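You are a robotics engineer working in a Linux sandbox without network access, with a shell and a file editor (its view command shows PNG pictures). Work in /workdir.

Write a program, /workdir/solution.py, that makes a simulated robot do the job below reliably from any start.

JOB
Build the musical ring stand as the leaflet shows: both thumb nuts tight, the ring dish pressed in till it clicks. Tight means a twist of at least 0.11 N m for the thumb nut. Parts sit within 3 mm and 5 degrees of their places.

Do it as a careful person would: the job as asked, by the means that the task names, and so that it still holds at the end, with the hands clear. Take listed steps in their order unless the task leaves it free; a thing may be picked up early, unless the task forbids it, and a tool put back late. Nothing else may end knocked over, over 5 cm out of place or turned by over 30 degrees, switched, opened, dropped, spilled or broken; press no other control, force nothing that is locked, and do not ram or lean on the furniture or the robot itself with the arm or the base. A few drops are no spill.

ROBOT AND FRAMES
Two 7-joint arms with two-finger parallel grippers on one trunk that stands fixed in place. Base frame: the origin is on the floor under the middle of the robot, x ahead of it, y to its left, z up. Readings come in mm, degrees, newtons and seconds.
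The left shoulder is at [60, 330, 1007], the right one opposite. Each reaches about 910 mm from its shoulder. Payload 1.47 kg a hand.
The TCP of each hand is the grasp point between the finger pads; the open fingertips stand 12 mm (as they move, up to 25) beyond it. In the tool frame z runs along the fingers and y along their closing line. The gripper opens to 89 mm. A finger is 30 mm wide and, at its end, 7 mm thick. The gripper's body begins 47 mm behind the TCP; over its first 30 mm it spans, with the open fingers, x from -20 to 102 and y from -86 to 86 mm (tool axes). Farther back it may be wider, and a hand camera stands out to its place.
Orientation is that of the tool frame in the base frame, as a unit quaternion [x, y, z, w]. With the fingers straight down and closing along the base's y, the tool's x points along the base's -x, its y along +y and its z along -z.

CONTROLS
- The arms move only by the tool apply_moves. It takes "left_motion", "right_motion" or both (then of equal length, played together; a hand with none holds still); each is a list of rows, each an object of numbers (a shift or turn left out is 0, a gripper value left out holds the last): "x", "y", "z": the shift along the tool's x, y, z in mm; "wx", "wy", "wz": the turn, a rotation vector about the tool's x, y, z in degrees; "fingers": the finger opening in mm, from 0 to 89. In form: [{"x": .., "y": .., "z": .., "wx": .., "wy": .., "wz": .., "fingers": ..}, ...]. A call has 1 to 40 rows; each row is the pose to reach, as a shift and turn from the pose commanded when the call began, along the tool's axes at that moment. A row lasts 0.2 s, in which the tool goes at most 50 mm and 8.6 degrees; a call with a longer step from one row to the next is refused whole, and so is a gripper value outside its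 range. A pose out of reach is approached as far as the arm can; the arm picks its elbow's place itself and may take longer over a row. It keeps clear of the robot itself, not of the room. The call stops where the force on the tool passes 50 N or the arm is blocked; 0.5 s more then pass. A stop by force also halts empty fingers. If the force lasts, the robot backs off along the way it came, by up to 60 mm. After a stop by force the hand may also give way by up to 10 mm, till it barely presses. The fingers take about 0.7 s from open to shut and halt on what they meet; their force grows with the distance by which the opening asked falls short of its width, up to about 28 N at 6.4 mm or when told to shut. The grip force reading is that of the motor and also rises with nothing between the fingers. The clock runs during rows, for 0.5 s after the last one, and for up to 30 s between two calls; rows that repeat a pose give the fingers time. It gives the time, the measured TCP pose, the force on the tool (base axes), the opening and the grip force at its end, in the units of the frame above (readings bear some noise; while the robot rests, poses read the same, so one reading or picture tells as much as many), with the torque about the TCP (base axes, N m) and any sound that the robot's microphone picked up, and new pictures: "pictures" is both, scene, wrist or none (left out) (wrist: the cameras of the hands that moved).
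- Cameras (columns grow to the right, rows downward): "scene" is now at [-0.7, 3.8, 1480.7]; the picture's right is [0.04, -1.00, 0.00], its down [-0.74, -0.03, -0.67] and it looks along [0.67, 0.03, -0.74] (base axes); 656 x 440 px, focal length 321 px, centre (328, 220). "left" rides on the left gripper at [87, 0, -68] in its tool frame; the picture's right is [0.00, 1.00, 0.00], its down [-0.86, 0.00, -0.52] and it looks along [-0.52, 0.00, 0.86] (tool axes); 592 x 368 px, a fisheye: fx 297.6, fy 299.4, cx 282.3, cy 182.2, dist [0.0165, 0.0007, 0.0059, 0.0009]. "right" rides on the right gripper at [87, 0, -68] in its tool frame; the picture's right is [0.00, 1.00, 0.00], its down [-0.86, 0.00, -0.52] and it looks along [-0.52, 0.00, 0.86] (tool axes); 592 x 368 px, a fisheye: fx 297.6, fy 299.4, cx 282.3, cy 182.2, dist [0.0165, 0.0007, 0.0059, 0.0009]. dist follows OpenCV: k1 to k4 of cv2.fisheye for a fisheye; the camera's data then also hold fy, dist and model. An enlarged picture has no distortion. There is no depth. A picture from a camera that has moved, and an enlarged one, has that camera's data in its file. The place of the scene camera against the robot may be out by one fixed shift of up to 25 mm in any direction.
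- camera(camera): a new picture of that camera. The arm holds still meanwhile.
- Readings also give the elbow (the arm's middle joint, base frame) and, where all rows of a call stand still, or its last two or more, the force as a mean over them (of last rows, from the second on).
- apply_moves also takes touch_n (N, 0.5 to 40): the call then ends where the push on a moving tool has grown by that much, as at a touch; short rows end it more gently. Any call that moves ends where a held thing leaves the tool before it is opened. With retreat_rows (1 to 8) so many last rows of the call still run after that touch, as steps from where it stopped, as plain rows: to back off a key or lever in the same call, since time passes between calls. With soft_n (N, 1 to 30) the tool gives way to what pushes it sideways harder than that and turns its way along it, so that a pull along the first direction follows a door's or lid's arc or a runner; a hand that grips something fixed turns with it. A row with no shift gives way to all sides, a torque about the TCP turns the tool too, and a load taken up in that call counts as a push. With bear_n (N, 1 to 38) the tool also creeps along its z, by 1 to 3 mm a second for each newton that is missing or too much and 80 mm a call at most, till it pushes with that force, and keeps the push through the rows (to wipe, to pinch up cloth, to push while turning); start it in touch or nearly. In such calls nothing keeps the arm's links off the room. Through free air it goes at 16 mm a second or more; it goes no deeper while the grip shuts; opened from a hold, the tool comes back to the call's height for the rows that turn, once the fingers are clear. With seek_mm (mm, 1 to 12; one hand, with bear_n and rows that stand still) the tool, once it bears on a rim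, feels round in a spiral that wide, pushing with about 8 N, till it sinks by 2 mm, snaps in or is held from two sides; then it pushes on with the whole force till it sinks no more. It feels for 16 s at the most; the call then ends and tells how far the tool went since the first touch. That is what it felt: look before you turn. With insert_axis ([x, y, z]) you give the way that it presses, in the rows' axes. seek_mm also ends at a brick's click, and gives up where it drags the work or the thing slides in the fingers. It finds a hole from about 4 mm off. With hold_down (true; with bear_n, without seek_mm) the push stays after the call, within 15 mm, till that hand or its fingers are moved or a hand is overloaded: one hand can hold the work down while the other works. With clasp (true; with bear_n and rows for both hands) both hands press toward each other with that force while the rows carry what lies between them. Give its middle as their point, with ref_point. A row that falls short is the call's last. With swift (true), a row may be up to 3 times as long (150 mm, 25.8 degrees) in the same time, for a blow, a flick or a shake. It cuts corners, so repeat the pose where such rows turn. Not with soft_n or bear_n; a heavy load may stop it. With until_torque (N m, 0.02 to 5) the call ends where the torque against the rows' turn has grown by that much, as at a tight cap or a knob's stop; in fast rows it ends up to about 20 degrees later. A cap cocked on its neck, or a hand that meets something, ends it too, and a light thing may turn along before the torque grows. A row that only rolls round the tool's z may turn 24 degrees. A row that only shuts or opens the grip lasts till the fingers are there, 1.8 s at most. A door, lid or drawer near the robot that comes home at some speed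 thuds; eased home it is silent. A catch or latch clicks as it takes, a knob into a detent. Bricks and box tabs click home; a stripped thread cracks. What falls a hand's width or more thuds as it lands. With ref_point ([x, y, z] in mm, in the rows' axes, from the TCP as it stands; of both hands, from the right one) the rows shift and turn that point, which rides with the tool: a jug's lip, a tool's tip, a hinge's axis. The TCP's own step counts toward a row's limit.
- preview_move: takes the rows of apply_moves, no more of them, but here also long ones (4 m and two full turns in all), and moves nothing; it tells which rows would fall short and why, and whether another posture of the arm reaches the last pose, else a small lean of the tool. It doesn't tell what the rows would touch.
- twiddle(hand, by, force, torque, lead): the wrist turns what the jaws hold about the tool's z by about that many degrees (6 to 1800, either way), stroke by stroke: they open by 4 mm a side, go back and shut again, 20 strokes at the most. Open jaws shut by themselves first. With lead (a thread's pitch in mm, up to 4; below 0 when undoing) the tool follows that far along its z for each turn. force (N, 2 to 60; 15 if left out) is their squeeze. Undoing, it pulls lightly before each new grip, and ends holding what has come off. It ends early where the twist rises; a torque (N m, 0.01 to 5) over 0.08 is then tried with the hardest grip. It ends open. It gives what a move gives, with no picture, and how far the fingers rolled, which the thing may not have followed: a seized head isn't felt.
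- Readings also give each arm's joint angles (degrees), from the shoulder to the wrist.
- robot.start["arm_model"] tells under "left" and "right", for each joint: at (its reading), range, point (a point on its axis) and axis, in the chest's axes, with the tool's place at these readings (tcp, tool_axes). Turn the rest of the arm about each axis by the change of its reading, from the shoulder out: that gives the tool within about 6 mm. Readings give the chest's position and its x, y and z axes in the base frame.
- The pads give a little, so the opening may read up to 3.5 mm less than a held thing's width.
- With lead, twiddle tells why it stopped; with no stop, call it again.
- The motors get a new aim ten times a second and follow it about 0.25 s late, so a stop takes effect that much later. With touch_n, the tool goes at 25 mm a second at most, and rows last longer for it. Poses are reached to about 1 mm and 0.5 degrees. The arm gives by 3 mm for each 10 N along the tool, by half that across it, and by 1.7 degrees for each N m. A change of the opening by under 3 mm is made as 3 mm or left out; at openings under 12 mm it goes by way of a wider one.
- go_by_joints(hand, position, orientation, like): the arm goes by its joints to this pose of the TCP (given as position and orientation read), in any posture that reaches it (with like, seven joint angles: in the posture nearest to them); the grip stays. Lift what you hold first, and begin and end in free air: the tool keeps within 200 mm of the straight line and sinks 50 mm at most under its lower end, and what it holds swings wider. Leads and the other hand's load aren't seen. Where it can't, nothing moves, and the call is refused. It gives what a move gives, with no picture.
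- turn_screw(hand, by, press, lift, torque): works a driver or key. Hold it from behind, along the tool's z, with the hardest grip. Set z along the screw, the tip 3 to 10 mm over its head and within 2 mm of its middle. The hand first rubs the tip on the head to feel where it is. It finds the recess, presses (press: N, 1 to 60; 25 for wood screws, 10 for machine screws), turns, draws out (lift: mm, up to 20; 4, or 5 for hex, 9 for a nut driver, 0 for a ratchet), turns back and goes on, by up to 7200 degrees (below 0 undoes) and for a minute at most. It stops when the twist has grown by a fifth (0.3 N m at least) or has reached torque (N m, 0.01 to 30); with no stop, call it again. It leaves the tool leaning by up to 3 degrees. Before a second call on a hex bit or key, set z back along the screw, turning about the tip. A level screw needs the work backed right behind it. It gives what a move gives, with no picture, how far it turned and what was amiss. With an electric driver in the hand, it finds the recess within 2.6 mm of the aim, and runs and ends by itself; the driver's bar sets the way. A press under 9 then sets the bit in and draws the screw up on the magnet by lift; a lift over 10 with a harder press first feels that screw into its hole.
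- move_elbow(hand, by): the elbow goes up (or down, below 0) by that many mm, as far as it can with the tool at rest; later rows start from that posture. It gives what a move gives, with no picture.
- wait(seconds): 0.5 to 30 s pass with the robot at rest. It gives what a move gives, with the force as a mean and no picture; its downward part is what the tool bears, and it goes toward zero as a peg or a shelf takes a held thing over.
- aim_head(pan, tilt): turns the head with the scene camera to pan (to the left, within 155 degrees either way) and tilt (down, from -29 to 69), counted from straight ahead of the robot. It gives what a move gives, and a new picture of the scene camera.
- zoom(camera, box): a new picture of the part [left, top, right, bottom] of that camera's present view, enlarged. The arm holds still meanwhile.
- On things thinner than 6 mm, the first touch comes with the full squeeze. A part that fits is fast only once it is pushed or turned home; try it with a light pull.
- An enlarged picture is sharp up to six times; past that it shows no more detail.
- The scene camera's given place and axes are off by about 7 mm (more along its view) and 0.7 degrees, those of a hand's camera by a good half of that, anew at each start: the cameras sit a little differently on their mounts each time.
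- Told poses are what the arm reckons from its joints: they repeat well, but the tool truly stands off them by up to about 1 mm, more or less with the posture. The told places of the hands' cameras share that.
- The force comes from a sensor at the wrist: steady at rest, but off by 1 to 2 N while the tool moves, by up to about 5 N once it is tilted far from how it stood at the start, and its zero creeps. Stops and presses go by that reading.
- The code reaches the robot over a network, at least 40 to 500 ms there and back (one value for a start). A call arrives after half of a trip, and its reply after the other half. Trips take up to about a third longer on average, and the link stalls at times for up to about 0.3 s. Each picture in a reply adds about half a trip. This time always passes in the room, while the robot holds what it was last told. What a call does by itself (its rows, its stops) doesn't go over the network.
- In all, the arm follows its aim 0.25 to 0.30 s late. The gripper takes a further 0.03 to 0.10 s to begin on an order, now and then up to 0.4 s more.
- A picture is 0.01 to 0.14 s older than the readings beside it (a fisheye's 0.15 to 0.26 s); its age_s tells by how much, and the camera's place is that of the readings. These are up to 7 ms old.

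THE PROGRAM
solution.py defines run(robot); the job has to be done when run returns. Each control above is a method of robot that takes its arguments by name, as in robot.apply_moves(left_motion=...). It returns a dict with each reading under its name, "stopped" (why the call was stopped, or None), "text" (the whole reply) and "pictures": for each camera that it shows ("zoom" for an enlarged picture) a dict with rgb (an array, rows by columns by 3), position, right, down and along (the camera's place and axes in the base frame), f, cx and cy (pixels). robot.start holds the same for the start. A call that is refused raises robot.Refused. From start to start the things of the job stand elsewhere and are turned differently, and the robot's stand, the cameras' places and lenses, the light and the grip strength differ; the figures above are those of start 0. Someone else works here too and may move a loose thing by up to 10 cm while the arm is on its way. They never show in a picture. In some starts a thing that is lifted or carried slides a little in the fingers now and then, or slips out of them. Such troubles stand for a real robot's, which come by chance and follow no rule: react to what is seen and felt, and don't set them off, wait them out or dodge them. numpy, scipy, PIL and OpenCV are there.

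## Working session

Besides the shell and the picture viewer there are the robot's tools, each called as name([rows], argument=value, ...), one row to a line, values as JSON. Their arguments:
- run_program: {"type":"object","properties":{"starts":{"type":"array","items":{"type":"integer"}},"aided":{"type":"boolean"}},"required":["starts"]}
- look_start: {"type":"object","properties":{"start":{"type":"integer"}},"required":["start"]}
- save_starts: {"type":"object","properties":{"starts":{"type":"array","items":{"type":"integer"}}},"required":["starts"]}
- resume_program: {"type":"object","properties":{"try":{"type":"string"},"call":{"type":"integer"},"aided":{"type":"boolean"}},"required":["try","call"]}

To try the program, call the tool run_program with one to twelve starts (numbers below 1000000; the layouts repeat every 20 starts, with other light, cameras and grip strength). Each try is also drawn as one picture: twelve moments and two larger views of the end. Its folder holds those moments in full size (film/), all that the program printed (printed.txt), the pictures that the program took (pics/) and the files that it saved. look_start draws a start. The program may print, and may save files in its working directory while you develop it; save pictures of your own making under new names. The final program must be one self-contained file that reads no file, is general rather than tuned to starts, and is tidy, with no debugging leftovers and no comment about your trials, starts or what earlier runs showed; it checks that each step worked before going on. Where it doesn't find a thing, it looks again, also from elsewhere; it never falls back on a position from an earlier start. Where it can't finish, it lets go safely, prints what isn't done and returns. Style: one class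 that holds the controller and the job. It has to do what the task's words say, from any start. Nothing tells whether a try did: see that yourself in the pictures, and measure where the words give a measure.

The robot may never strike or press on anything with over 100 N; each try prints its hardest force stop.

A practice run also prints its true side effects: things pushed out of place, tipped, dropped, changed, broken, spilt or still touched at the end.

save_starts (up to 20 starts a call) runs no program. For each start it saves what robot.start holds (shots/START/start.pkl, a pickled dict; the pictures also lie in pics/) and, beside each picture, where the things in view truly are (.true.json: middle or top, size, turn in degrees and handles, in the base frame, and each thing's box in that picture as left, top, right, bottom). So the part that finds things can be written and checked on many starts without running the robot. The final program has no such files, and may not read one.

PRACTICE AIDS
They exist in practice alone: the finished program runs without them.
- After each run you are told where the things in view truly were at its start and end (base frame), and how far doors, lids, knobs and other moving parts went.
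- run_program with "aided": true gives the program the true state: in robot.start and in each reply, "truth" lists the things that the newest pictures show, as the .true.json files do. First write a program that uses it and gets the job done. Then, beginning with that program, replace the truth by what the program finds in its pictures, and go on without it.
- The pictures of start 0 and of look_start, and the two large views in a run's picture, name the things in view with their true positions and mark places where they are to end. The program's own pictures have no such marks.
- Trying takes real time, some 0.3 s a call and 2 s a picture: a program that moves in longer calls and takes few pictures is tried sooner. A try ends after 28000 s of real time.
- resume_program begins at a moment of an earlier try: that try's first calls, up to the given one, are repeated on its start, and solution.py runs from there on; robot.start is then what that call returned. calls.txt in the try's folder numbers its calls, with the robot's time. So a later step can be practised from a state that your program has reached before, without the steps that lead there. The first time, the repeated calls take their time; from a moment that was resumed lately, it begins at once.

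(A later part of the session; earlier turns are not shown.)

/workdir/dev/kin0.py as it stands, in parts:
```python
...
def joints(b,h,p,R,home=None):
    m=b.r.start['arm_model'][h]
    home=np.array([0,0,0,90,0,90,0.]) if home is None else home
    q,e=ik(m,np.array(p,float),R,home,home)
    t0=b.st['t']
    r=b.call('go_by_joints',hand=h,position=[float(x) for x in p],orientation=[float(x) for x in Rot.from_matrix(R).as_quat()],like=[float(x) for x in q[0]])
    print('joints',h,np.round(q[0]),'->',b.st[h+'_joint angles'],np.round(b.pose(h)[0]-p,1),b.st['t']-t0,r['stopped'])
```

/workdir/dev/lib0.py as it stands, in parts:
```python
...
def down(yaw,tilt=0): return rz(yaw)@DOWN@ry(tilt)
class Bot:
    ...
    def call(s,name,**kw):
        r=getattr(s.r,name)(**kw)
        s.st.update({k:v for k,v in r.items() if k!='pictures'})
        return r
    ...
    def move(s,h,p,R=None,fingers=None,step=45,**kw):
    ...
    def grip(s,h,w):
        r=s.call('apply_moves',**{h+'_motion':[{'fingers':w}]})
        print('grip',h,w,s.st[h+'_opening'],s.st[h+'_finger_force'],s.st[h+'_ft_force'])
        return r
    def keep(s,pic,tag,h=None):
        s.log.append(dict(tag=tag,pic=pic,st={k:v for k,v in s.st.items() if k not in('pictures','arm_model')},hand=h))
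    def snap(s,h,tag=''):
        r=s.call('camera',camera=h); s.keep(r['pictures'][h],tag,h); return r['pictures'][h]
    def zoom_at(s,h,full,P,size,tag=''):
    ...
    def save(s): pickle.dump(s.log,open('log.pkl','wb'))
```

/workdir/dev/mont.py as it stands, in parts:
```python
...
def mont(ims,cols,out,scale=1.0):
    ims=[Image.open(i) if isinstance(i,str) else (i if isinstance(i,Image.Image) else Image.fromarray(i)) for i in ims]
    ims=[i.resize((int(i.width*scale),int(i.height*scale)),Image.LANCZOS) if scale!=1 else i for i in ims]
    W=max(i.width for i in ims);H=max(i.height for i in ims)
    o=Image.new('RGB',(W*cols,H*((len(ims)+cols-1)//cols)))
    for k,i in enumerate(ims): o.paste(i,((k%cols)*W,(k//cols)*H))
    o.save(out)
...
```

run_program(starts=[0])

```text
start 0: the program ran to its end; ended at 53 s after 39 calls; force stops 0; side effects: none; picture: runs/005_start0/film.png
truly, at the start (base frame, mm): wooden plinth middle [706.0, 92.0, 757.0], turned 171.0 degrees; music movement middle [592.0, -237.0, 749.0], turned -149.0 degrees; pillar middle [720.0, -35.0, 803.0], turned -80.0 degrees; pillar middle [728.0, -80.0, 803.0], turned -80.0 degrees; pillar middle [736.0, -126.0, 803.0], turned -80.0 degrees; pillar middle [744.0, -171.0, 803.0], turned -80.0 degrees; long pane middle [552.0, 390.0, 774.0], turned -84.0 degrees; long pane middle [595.0, 395.0, 774.0], turned -84.0 degrees; short pane middle [583.0, 306.0, 774.0], turned 6.0 degrees; short pane middle [588.0, 266.0, 774.0], turned 6.0 degrees; wooden cover middle [742.0, 300.0, 751.0], turned -79.0 degrees; thumb nut middle [568.0, 158.0, 750.0], turned 3.0 degrees; thumb nut middle [612.0, -40.0, 750.0], turned -69.0 degrees; ring dish middle [716.0, -313.0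, 773.0], turned -139.0 degrees; pane holder middle [579.0, 348.0, 749.0], turned -84.0 degrees
truly, at the end (base frame, mm): wooden plinth middle [706.0, 92.0, 757.0], turned 171.0 degrees; music movement middle [592.0, -237.0, 749.0], turned -149.0 degrees; pillar middle [720.0, -35.0, 803.0], turned -80.0 degrees; pillar middle [728.0, -80.0, 803.0], turned -80.0 degrees; pillar middle [736.0, -126.0, 803.0], turned -80.0 degrees; pillar middle [744.0, -171.0, 803.0], turned -80.0 degrees; long pane middle [552.0, 390.0, 774.0], turned -84.0 degrees; long pane middle [595.0, 395.0, 774.0], turned -84.0 degrees; short pane middle [583.0, 306.0, 774.0], turned 6.0 degrees; short pane middle [588.0, 266.0, 774.0], turned 6.0 degrees; wooden cover middle [742.0, 300.0, 751.0], turned -79.0 degrees; thumb nut middle [568.0, 158.0, 750.0], turned 3.0 degrees; thumb nut middle [612.0, -40.0, 750.0], turned -69.0 degrees; ring dish middle [716.0, -313.0, 773.0], turned -139.0 degrees; pane holder middle [579.0, 348.0, 749.0], turned -84.0 degrees; pillar holder middle [739.0, -144.0, 757.0], turned -80.0 degrees
  0.00  0.50 -0.10 -0.11  0.23 -0.00 | 21.4 16.7 0.5 107.1 -0.1 56.0 22.0
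-0.0 0.9 0.0 0.0 0.0 0.0 |  0.00  0.10  0.00 -0.11  0.23 -0.00 | 21.4 16.7 0.5 107.1 -0.1 56.0 21.9
-0.0 1.2 0.0 0.0 0.0 0.0 |  0.00 -0.20  0.00 -0.11  0.23 -0.00 | 21.4 16.7 0.5 107.1 -0.1 56.0 21.9
-0.0 0.9 0.0 0.0 0.0 0.0 |  0.00  0.10  0.00 -0.11  0.23 -0.00 | 21.4 16.7 0.5 107.1 -0.1 56.0 21.9
-0.0 0.6 0.0 0.0 0.0 0.0 |  0.00  0.40  0.00 -0.11  0.23 -0.00 | 21.4 16.7 0.5 107.1 -0.1 56.0 21.9
-0.0 0.3 0.0 0.0 0.0 0.0 |  0.10 -0.60  0.00 -0.11  0.11 -0.00 | 21.3 16.6 0.5 107.2 -0.1 56.0 21.8
-0.0 -0.0 0.0 0.0 0.0 0.0 |  0.10 -0.20 -0.10 -0.11  0.23 -0.00 | 21.3 16.6 0.5 107.2 -0.1 56.0 21.8
-0.0 -0.0 0.0 0.0 0.0 0.2 |  0.10 -0.20 -0.10 -0.11  0.23 -0.20 | 21.3 16.6 0.5 107.2 -0.1 56.0 21.8
-0.0 -0.0 0.0 0.0 0.0 0.4 |  0.10 -0.20 -0.10 -0.11  0.23  0.06 | 21.2 16.6 0.6 107.2 -0.1 56.0 21.3
-0.0 -0.0 0.0 0.0 0.0 0.6 |  0.10 -0.20 -0.10 -0.11  0.23 -0.14 | 21.2 16.6 0.6 107.2 -0.1 56.0 21.3
-0.0 -0.0 0.0 0.0 0.0 0.4 |  0.10 -0.20 -0.10 -0.11  0.23  0.06 | 21.2 16.6 0.6 107.2 -0.1 56.0 21.3
-0.0 -0.0 0.0 0.0 0.0 0.2 |  0.10 -0.20 -0.10 -0.11  0.23  0.26 | 21.2 16.6 0.6 107.2 -0.1 56.0 21.3
-0.0 -0.0 0.0 0.0 0.0 0.0 |  0.10 -0.20 -0.10 -0.11  0.23 -0.00 | 21.3 16.6 0.5 107.2 -0.1 56.0 21.9
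-0.0 -0.0 5.0 0.0 0.0 0.0 |  0.00 -0.10  0.10 -0.11  0.11 -0.00 | 21.3 17.0 0.5 107.6 -0.1 55.3 21.8
-0.0 -0.0 10.0 0.0 0.0 0.0 | -0.40  0.10  0.70 -0.11  0.11 -0.00 | 21.3 17.3 0.5 108.0 -0.1 54.5 21.9
-0.0 -0.0 15.0 0.0 0.0 0.0 |  0.10 -0.40  0.20 -0.11  0.23 -0.00 | 21.3 17.7 0.5 108.3 -0.1 53.8 21.8
-0.0 -0.0 20.0 0.0 0.0 0.0 | -0.10 -0.20  0.30 -0.11  0.11 -0.00 | 21.3 18.1 0.5 108.6 -0.1 53.1 21.8
-0.0 -0.0 0.0 0.0 0.0 0.0 | -0.20 -0.60  0.50 -0.11  0.11 -0.00 | 21.2 16.6 0.6 107.4 -0.1 55.9 21.8
-0.0 -0.0 5.0 0.0 0.0 0.0 |  0.20 -0.20 -0.20 -0.11  0.23 -0.00 | 21.2 16.9 0.6 107.6 -0.1 55.3 21.8
-0.0 -0.0 10.0 0.0 0.0 0.0 |  0.50 -0.30 -0.20 -0.11  0.23 -0.00 | 21.2 17.3 0.6 107.9 -0.1 54.5 21.8
-0.0 -0.0 15.0 0.0 0.0 0.0 |  0.40 -0.50 -0.70 -0.11  0.23 -0.00 | 21.2 17.7 0.6 108.3 -0.1 53.9 21.8
-0.0 -0.0 20.0 0.0 0.0 0.0 |  0.20 -0.20  0.40 -0.11  0.23 -0.00 | 21.2 18.1 0.6 108.6 -0.1 53.1 21.8
-0.0 -0.0 0.0 0.0 0.0 0.0 | -0.30 -0.10 -0.20 -0.11  0.23 -0.00 | 21.2 16.5 0.7 107.3 -0.1 56.0 21.9
-0.0 -0.0 20.0 0.0 0.0 0.0 |  0.30 -0.30  0.40 -0.11  0.11 -0.00 | 21.1 18.2 0.7 108.6 -0.2 53.1 21.9
-0.0 -0.0 0.0 0.0 0.0 0.0 |  0.00 -0.30 -0.40 -0.23  0.23 -0.00 | 21.1 16.5 0.7 107.2 -0.2 56.0 21.9
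```

```bash
cd /workdir; D=$(ls -d runs/* | tail -1); head -24 $D/printed.txt | cut -c1-200
```

```text
joints left [ 22.  17.   0. 107.   0.  56.  22.] -> [21.3, 16.6, 0.5, 107.2, -0.1, 56.0, 21.9] [-0.1  0.2 -0.3] 4.4 None
0.0 0.0 0.0 0.0 0.0 0.0 | -0.10  0.00  0.00 -0.11  0.23 -0.00 | 21.3 16.6 0.5 107.2 -0.1 56.0 21.8
0.0 0.0 0.0 0.0 0.0 0.0 | -0.10  0.00  0.00 -0.11  0.23 -0.00 | 21.3 16.6 0.5 107.2 -0.1 56.0 21.8
0.3 0.0 0.0 0.0 0.0 0.0 | -0.40  0.00  0.00 -0.11  0.23 -0.00 | 21.3 16.6 0.5 107.2 -0.1 56.0 21.8
0.6 0.0 0.0 0.0 0.0 0.0 | -0.70  0.00  0.00 -0.11  0.23 -0.00 | 21.3 16.6 0.5 107.2 -0.1 56.0 21.8
0.9 0.0 0.0 0.0 0.0 0.0 |  0.20 -0.20 -0.20 -0.11  0.23 -0.00 | 21.3 16.8 0.5 107.0 -0.1 56.1 21.8
1.2 0.0 0.0 0.0 0.0 0.0 | -0.20 -0.20 -0.10 -0.11  0.23 -0.00 | 21.3 16.8 0.5 107.0 -0.1 56.0 21.8
1.5 0.0 0.0 0.0 0.0 0.0 | -0.50 -0.20 -0.10 -0.11  0.23 -0.00 | 21.3 16.8 0.5 107.0 -0.1 56.0 21.8
1.2 0.0 0.0 0.0 0.0 0.0 | -0.20 -0.20 -0.10 -0.11  0.23 -0.00 | 21.3 16.8 0.5 107.0 -0.1 56.0 21.8
0.9 0.0 0.0 0.0 0.0 0.0 |  0.10 -0.20 -0.10 -0.11  0.23 -0.00 | 21.3 16.8 0.5 107.0 -0.1 56.0 21.8
0.6 0.0 0.0 0.0 0.0 0.0 |  0.40 -0.20 -0.10 -0.11  0.23 -0.00 | 21.3 16.8 0.5 107.0 -0.1 56.0 21.8
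0.3 0.0 0.0 0.0 0.0 0.0 | -0.40  0.20  0.10 -0.11  0.11 -0.00 | 21.3 16.6 0.5 107.2 -0.1 56.0 21.8
-0.0 0.0 0.0 0.0 0.0 0.0 |  0.10  0.10  0.00 -0.11  0.23 -0.00 | 21.3 16.6 0.5 107.2 -0.1 56.0 21.8
-0.0 0.3 0.0 0.0 0.0 0.0 |  0.00 -0.20  0.00 -0.11  0.23 -0.00 | 21.3 16.6 0.5 107.2 -0.1 56.0 21.8
-0.0 0.6 0.0 0.0 0.0 0.0 |  0.00  0.50 -0.10 -0.11  0.23 -0.00 | 21.4 16.7 0.5 107.1 -0.1 56.0 22.0
-0.0 0.9 0.0 0.0 0.0 0.0 |  0.00  0.10  0.00 -0.11  0.23 -0.00 | 21.4 16.7 0.5 107.1 -0.1 56.0 21.9
-0.0 1.2 0.0 0.0 0.0 0.0 |  0.00 -0.20  0.00 -0.11  0.23 -0.00 | 21.4 16.7 0.5 107.1 -0.1 56.0 21.9
-0.0 0.9 0.0 0.0 0.0 0.0 |  0.00  0.10  0.00 -0.11  0.23 -0.00 | 21.4 16.7 0.5 107.1 -0.1 56.0 21.9
-0.0 0.6 0.0 0.0 0.0 0.0 |  0.00  0.40  0.00 -0.11  0.23 -0.00 | 21.4 16.7 0.5 107.1 -0.1 56.0 21.9
-0.0 0.3 0.0 0.0 0.0 0.0 |  0.10 -0.60  0.00 -0.11  0.11 -0.00 | 21.3 16.6 0.5 107.2 -0.1 56.0 21.8
-0.0 -0.0 0.0 0.0 0.0 0.0 |  0.10 -0.20 -0.10 -0.11  0.23 -0.00 | 21.3 16.6 0.5 107.2 -0.1 56.0 21.8
-0.0 -0.0 0.0 0.0 0.0 0.2 |  0.10 -0.20 -0.10 -0.11  0.23 -0.20 | 21.3 16.6 0.5 107.2 -0.1 56.0 21.8
-0.0 -0.0 0.0 0.0 0.0 0.4 |  0.10 -0.20 -0.10 -0.11  0.23  0.06 | 21.2 16.6 0.6 107.2 -0.1 56.0 21.3
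-0.0 -0.0 0.0 0.0 0.0 0.6 |  0.10 -0.20 -0.10 -0.11  0.23 -0.14 | 21.2 16.6 0.6 107.2 -0.1 56.0 21.3
```

```bash
cd /workdir/dev
cat > e4.py <<'EOF'
def run(robot):
    import builtins; pr=builtins.print; builtins.print=lambda *a,**k:None
    b=Bot(robot)
    try:
        T={t['name']:t for t in robot.start['truth']}
        R=down(180,28)
        def at(y): return np.array([620,y,1230])-R@[87,0,-68]
        joints(b,'right',at(-370),R); joints(b,'left',at(380),R)
        for h,ys in (('right',(-370,-120)),('left',(380,130))):
            for k,y in enumerate(ys):
                if k: b.move(h,at(y),R)
                f=b.snap(h,'surveyfull'); b.zoom_at(h,f,[640,y,740],185*490/297.6,'survey')
            for w in (89,45,10):
                b.grip(h,w); r=b.call('zoom',camera=h,box=[120,190,445,368] if w==89 else [180,170,385,330]); b.keep(r['pictures']['zoom'],'fingers',h)
            b.grip(h,89)
            P=np.array(T['wooden plinth']['centre'])
            if np.hypot(P[0]-60,abs(P[1])+330)<690:
                b.move(h,P+[0,0,140],down(180))
                for yaw in (110,40,110,180,250,320,250,180):
                    b.move(h,P+[0,0,140],down(yaw))
                    if not any(l['tag']=='cal%d'%yaw and l['hand']==h for l in b.log):
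                        b.zoom_at(h,b.snap(h,'full'),P,140,'cal%d'%yaw)
                for yaw,tl in ((180,35),(150,55),(210,-15)):
                    Rr=down(yaw+(25 if h=='right' else -25),tl)
                    b.move(h,P-Rr@[0,0,130],Rr); b.zoom_at(h,b.snap(h,'full'),P,140,'caltilt')
            b.move(h,at(ys[0]),R)
    finally:
        b.log=[l for l in b.log if l['tag']!='full']; b.save(); builtins.print=pr
EOF
cat lib0.py kin0.py e4.py > ../solution.py
```

```text
(no output)
```

run_program(starts=[1,2,17,7,8], aided=true)

```text
start 1: the program ran to its end; ended at 96 s after 84 calls; force stops 0; side effects: none; picture: runs/006_start1/film.png
truly, at the start (base frame, mm): wooden plinth middle [524.0, 102.0, 757.0], turned 166.0 degrees; music movement middle [488.0, -180.0, 749.0], turned -155.0 degrees; pillar middle [645.0, -36.0, 803.0], turned -93.0 degrees; pillar middle [643.0, -82.0, 803.0], turned -93.0 degrees; pillar middle [640.0, -128.0, 803.0], turned -93.0 degrees; pillar middle [638.0, -174.0, 803.0], turned -93.0 degrees; long pane middle [454.0, 373.0, 774.0], turned -87.0 degrees; long pane middle [498.0, 375.0, 774.0], turned -87.0 degrees; short pane middle [480.0, 287.0, 774.0], turned 3.0 degrees; short pane middle [482.0, 247.0, 774.0], turned 3.0 degrees; wooden cover middle [704.0, 373.0, 751.0], turned -21.0 degrees; thumb nut middle [493.0, -12.0, 750.0], turned 32.0 degrees; thumb nut middle [538.0, -99.0, 750.0], turned -77.0 degrees; ring dish middle [717.0, 58.0, 773.0], turned -74.0 degrees; pane holder middle [478.0, 329.0, 749.0], turned -87.0 degrees
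truly, at the end (base frame, mm): wooden plinth middle [524.0, 102.0, 757.0], turned 166.0 degrees; music movement middle [488.0, -180.0, 749.0], turned -155.0 degrees; pillar middle [645.0, -36.0, 803.0], turned -93.0 degrees; pillar middle [643.0, -82.0, 803.0], turned -93.0 degrees; pillar middle [640.0, -128.0, 803.0], turned -93.0 degrees; pillar middle [638.0, -174.0, 803.0], turned -93.0 degrees; long pane middle [454.0, 373.0, 774.0], turned -87.0 degrees; long pane middle [498.0, 375.0, 774.0], turned -87.0 degrees; short pane middle [480.0, 287.0, 774.0], turned 3.0 degrees; short pane middle [482.0, 247.0, 774.0], turned 3.0 degrees; wooden cover middle [704.0, 373.0, 751.0], turned -21.0 degrees; thumb nut middle [493.0, -12.0, 750.0], turned 32.0 degrees; thumb nut middle [538.0, -99.0, 750.0], turned -77.0 degrees; ring dish middle [717.0, 58.0, 773.0], turned -74.0 degrees; pane holder middle [478.0, 329.0, 749.0], turned -87.0 degrees; pillar holder middle [639.0, -146.0, 757.0], turned -93.0 degrees

start 2: the program ran to its end; ended at 105 s after 84 calls; force stops 0; side effects: none; picture: runs/006_start2/film.png
truly, at the start (base frame, mm): wooden plinth middle [587.0, -40.0, 757.0], turned -5.0 degrees; music movement middle [613.0, -262.0, 749.0], turned 13.0 degrees; pillar middle [736.0, -126.0, 803.0], turned -83.0 degrees; pillar middle [742.0, -172.0, 803.0], turned -83.0 degrees; pillar middle [747.0, -218.0, 803.0], turned -83.0 degrees; pillar middle [753.0, -263.0, 803.0], turned -83.0 degrees; long pane middle [513.0, 269.0, 774.0], turned -96.0 degrees; long pane middle [556.0, 264.0, 774.0], turned -96.0 degrees; short pane middle [525.0, 180.0, 774.0], turned -6.0 degrees; short pane middle [521.0, 140.0,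 774.0], turned -6.0 degrees; wooden cover middle [721.0, 192.0, 751.0], turned 53.0 degrees; thumb nut middle [670.0, -369.0, 750.0], turned -5.0 degrees; thumb nut middle [581.0, -332.0, 750.0], turned 108.0 degrees; ring dish middle [491.0, -270.0, 773.0], turned 73.0 degrees; pane holder middle [530.0, 222.0, 749.0], turned -96.0 degrees; pillar holder middle [750.0, -236.0, 757.0], turned -83.0 degrees
truly, at the end (base frame, mm): wooden plinth middle [587.0, -40.0, 757.0], turned -5.0 degrees; music movement middle [613.0, -262.0, 749.0], turned 13.0 degrees; pillar middle [736.0, -126.0, 803.0], turned -83.0 degrees; pillar middle [742.0, -172.0, 803.0], turned -83.0 degrees; pillar middle [747.0, -218.0, 803.0], turned -83.0 degrees; pillar middle [753.0, -263.0, 803.0], turned -83.0 degrees; long pane middle [513.0, 269.0, 774.0], turned -96.0 degrees; long pane middle [556.0, 264.0, 774.0], turned -96.0 degrees; short pane middle [525.0, 180.0, 774.0], turned -6.0 degrees; short pane middle [521.0, 140.0, 774.0], turned -6.0 degrees; wooden cover middle [721.0, 192.0, 751.0], turned 53.0 degrees; thumb nut middle [670.0, -369.0, 750.0], turned -5.0 degrees; thumb nut middle [581.0, -332.0, 750.0], turned 108.0 degrees; ring dish middle [491.0, -270.0, 773.0], turned 73.0 degrees; pane holder middle [530.0, 222.0, 749.0], turned -96.0 degrees; pillar holder middle [750.0, -236.0, 757.0], turned -83.0 degrees

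start 17: the program ran to its end; ended at 99 s after 84 calls; force stops 0; side effects: none; picture: runs/006_start17/film.png
truly, at the start (base frame, mm): wooden plinth middle [557.0, 50.0, 757.0], turned -3.0 degrees; music movement middle [745.0, -96.0, 749.0], turned 116.0 degrees; pillar middle [593.0, -87.0, 803.0], turned -76.0 degrees; pillar middle [605.0, -132.0, 803.0], turned -76.0 degrees; pillar middle [616.0, -176.0, 803.0], turned -76.0 degrees; pillar middle [627.0, -221.0, 803.0], turned -76.0 degrees; long pane middle [507.0, 335.0, 774.0], turned -80.0 degrees; long pane middle [551.0, 343.0, 774.0], turned -80.0 degrees; short pane middle [544.0, 253.0, 774.0], turned 10.0 degrees; short pane middle [551.0, 214.0, 774.0], turned 10.0 degrees; wooden cover middle [723.0, 246.0, 751.0], turned 11.0 degrees; thumb nut middle [433.0, -125.0, 750.0], turned -133.0 degrees; thumb nut middle [496.0, -84.0, 750.0], turned -113.0 degrees; ring dish middle [731.0, -390.0, 773.0], turned -34.0 degrees; pane holder middle [537.0, 295.0, 749.0], turned -80.0 degrees
truly, at the end (base frame, mm): wooden plinth middle [557.0, 50.0, 757.0], turned -3.0 degrees; music movement middle [745.0, -96.0, 749.0], turned 116.0 degrees; pillar middle [593.0, -87.0, 803.0], turned -76.0 degrees; pillar middle [605.0, -132.0, 803.0], turned -76.0 degrees; pillar middle [616.0, -176.0, 803.0], turned -76.0 degrees; pillar middle [627.0, -221.0, 803.0], turned -76.0 degrees; long pane middle [507.0, 335.0, 774.0], turned -80.0 degrees; long pane middle [551.0, 343.0, 774.0], turned -80.0 degrees; short pane middle [544.0, 253.0, 774.0], turned 10.0 degrees; short pane middle [551.0, 214.0, 774.0], turned 10.0 degrees; wooden cover middle [723.0, 246.0, 751.0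], turned 11.0 degrees; thumb nut middle [433.0, -125.0, 750.0], turned -133.0 degrees; thumb nut middle [496.0, -84.0, 750.0], turned -113.0 degrees; ring dish middle [731.0, -390.0, 773.0], turned -34.0 degrees; pane holder middle [537.0, 295.0, 749.0], turned -80.0 degrees; pillar holder middle [620.0, -194.0, 757.0], turned -76.0 degrees

start 7: the program ran to its end; ended at 26 s after 28 calls; force stops 0; side effects: none; picture: runs/006_start7/film.png
truly, at the start (base frame, mm): wooden plinth middle [591.0, -170.0, 757.0], turned -29.0 degrees; music movement middle [837.0, -183.0, 749.0], turned -75.0 degrees; pillar middle [744.0, -129.0, 803.0], turned -86.0 degrees; pillar middle [747.0, -175.0, 803.0], turned -86.0 degrees; pillar middle [750.0, -221.0, 803.0], turned -86.0 degrees; pillar middle [752.0, -267.0, 803.0], turned -86.0 degrees; long pane middle [564.0, 208.0, 774.0], turned -93.0 degrees; long pane middle [608.0, 206.0, 774.0], turned -93.0 degrees; short pane middle [582.0, 120.0, 774.0], turned -3.0 degrees; short pane middle [580.0, 80.0, 774.0], turned -3.0 degrees; wooden cover middle [766.0, 77.0, 751.0], turned 32.0 degrees; thumb nut middle [586.0, -19.0, 750.0], turned -34.0 degrees; thumb nut middle [595.0, -360.0, 750.0], turned 180.0 degrees; ring dish middle [749.0, -403.0, 773.0], turned -14.0 degrees; pane holder middle [584.0, 162.0, 749.0], turned -93.0 degrees; pillar holder middle [751.0, -239.0, 757.0], turned -86.0 degrees
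truly, at the end (base frame, mm): wooden plinth middle [591.0, -170.0, 757.0], turned -29.0 degrees; music movement middle [837.0, -183.0, 749.0], turned -75.0 degrees; pillar middle [744.0, -129.0, 803.0], turned -86.0 degrees; pillar middle [747.0, -175.0, 803.0], turned -86.0 degrees; pillar middle [750.0, -221.0, 803.0], turned -86.0 degrees; pillar middle [752.0, -267.0, 803.0], turned -86.0 degrees; long pane middle [564.0, 208.0, 774.0], turned -93.0 degrees; long pane middle [608.0, 206.0, 774.0], turned -93.0 degrees; short pane middle [582.0, 120.0, 774.0], turned -3.0 degrees; short pane middle [580.0, 80.0, 774.0], turned -3.0 degrees; wooden cover middle [766.0, 77.0, 751.0], turned 32.0 degrees; thumb nut middle [586.0, -19.0, 750.0], turned -34.0 degrees; thumb nut middle [595.0, -360.0, 750.0], turned 180.0 degrees; ring dish middle [749.0, -403.0, 773.0], turned -14.0 degrees; pillar holder middle [751.0, -239.0, 757.0], turned -86.0 degrees; pane holder middle [584.0, 162.0, 749.0], turned -93.0 degrees

start 8: the program ran to its end; ended at 38 s after 28 calls; force stops 0; side effects: none; picture: runs/006_start8/film.png
truly, at the start (base frame, mm): wooden plinth middle [673.0, 117.0, 757.0], turned 178.0 degrees; music movement middle [563.0, -86.0, 749.0], turned -71.0 degrees; pillar middle [745.0, -53.0, 803.0], turned -110.0 degrees; pillar middle [729.0, -96.0, 803.0], turned -110.0 degrees; pillar middle [714.0, -140.0, 803.0], turned -110.0 degrees; pillar middle [698.0, -183.0, 803.0], turned -110.0 degrees; long pane middle [496.0, 353.0, 774.0], turned -69.0 degrees; long pane middle [537.0, 369.0, 774.0], turned -69.0 degrees; short pane middle [547.0, 280.0, 774.0], turned 21.0 degrees; short pane middle [561.0,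 242.0, 774.0], turned 21.0 degrees; wooden cover middle [756.0, 310.0, 751.0], turned 179.0 degrees; thumb nut middle [599.0, 21.0, 750.0], turned 18.0 degrees; thumb nut middle [470.0, 4.0, 750.0], turned 172.0 degrees; ring dish middle [821.0, 70.0, 760.0], turned -168.0 degrees; pane holder middle [532.0, 319.0, 749.0], turned -69.0 degrees
truly, at the end (base frame, mm): wooden plinth middle [673.0, 117.0, 757.0], turned 178.0 degrees; music movement middle [563.0, -86.0, 749.0], turned -71.0 degrees; pillar middle [745.0, -53.0, 803.0], turned -110.0 degrees; pillar middle [729.0, -96.0, 803.0], turned -110.0 degrees; pillar middle [714.0, -140.0, 803.0], turned -110.0 degrees; pillar middle [698.0, -183.0, 803.0], turned -110.0 degrees; long pane middle [496.0, 353.0, 774.0], turned -69.0 degrees; long pane middle [537.0, 369.0, 774.0], turned -69.0 degrees; short pane middle [547.0, 280.0, 774.0], turned 21.0 degrees; short pane middle [561.0, 242.0, 774.0], turned 21.0 degrees; wooden cover middle [756.0, 310.0, 751.0], turned 179.0 degrees; thumb nut middle [599.0, 21.0, 750.0], turned 18.0 degrees; thumb nut middle [470.0, 4.0, 750.0], turned 172.0 degrees; ring dish middle [821.0, 70.0, 760.0], turned -168.0 degrees; pane holder middle [532.0, 319.0, 749.0], turned -69.0 degrees; pillar holder middle [708.0, -156.0, 757.0], turned -110.0 degrees
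```

```bash
cd /workdir; ls runs; cat > /tmp/t.py <<'EOF'
import pickle,glob,sys
sys.path.insert(0,'dev'); from mont import mont
D=sorted(glob.glob('runs/*'))
L=pickle.load(open(D[-2]+'/log.pkl','rb'))
print([l['tag'] for l in L])
mont([l['pic']['rgb'] for l in L if l['tag']=='survey']+[l['pic']['rgb'] for l in L if l['tag']=='fingers'][:2],3,'/tmp/a.png',0.85)
for l in L:
    if l['tag'] in('survey','fingers'): print({k:v for k,v in l['pic'].items() if k!='rgb'}) if l is L[1] or l is L[4] else None
EOF
python3 /tmp/t.py
```

```text
002_start0
003_start0
004_start0
005_start0
006_start1
006_start17
006_start2
006_start7
006_start8
['surveyfull', 'survey', 'surveyfull', 'survey', 'fingers', 'fingers', 'fingers', 'surveyfull', 'survey', 'surveyfull', 'survey', 'fingers', 'fingers', 'fingers']
{'position': array([ 620.2, -369.5, 1230.3]), 'right': array([ 0.0014, -1.    ,  0.0023]), 'down': array([-0.9983, -0.0013,  0.0585]), 'along': array([-0.0585, -0.0024, -0.9983]), 'f': 513.8, 'cx': 297.8, 'cy': 358.5, 'age_s': 0.181}
{'position': array([ 618.8, -119.8, 1231.1]), 'right': array([-7.e-04, -1.e+00,  3.e-04]), 'down': array([-9.988e-01,  7.000e-04,  4.970e-02]), 'along': array([-4.970e-02, -2.000e-04, -9.988e-01]), 'f': 421.6, 'cx': 295.3, 'cy': 122.2, 'age_s': 0.2}
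```

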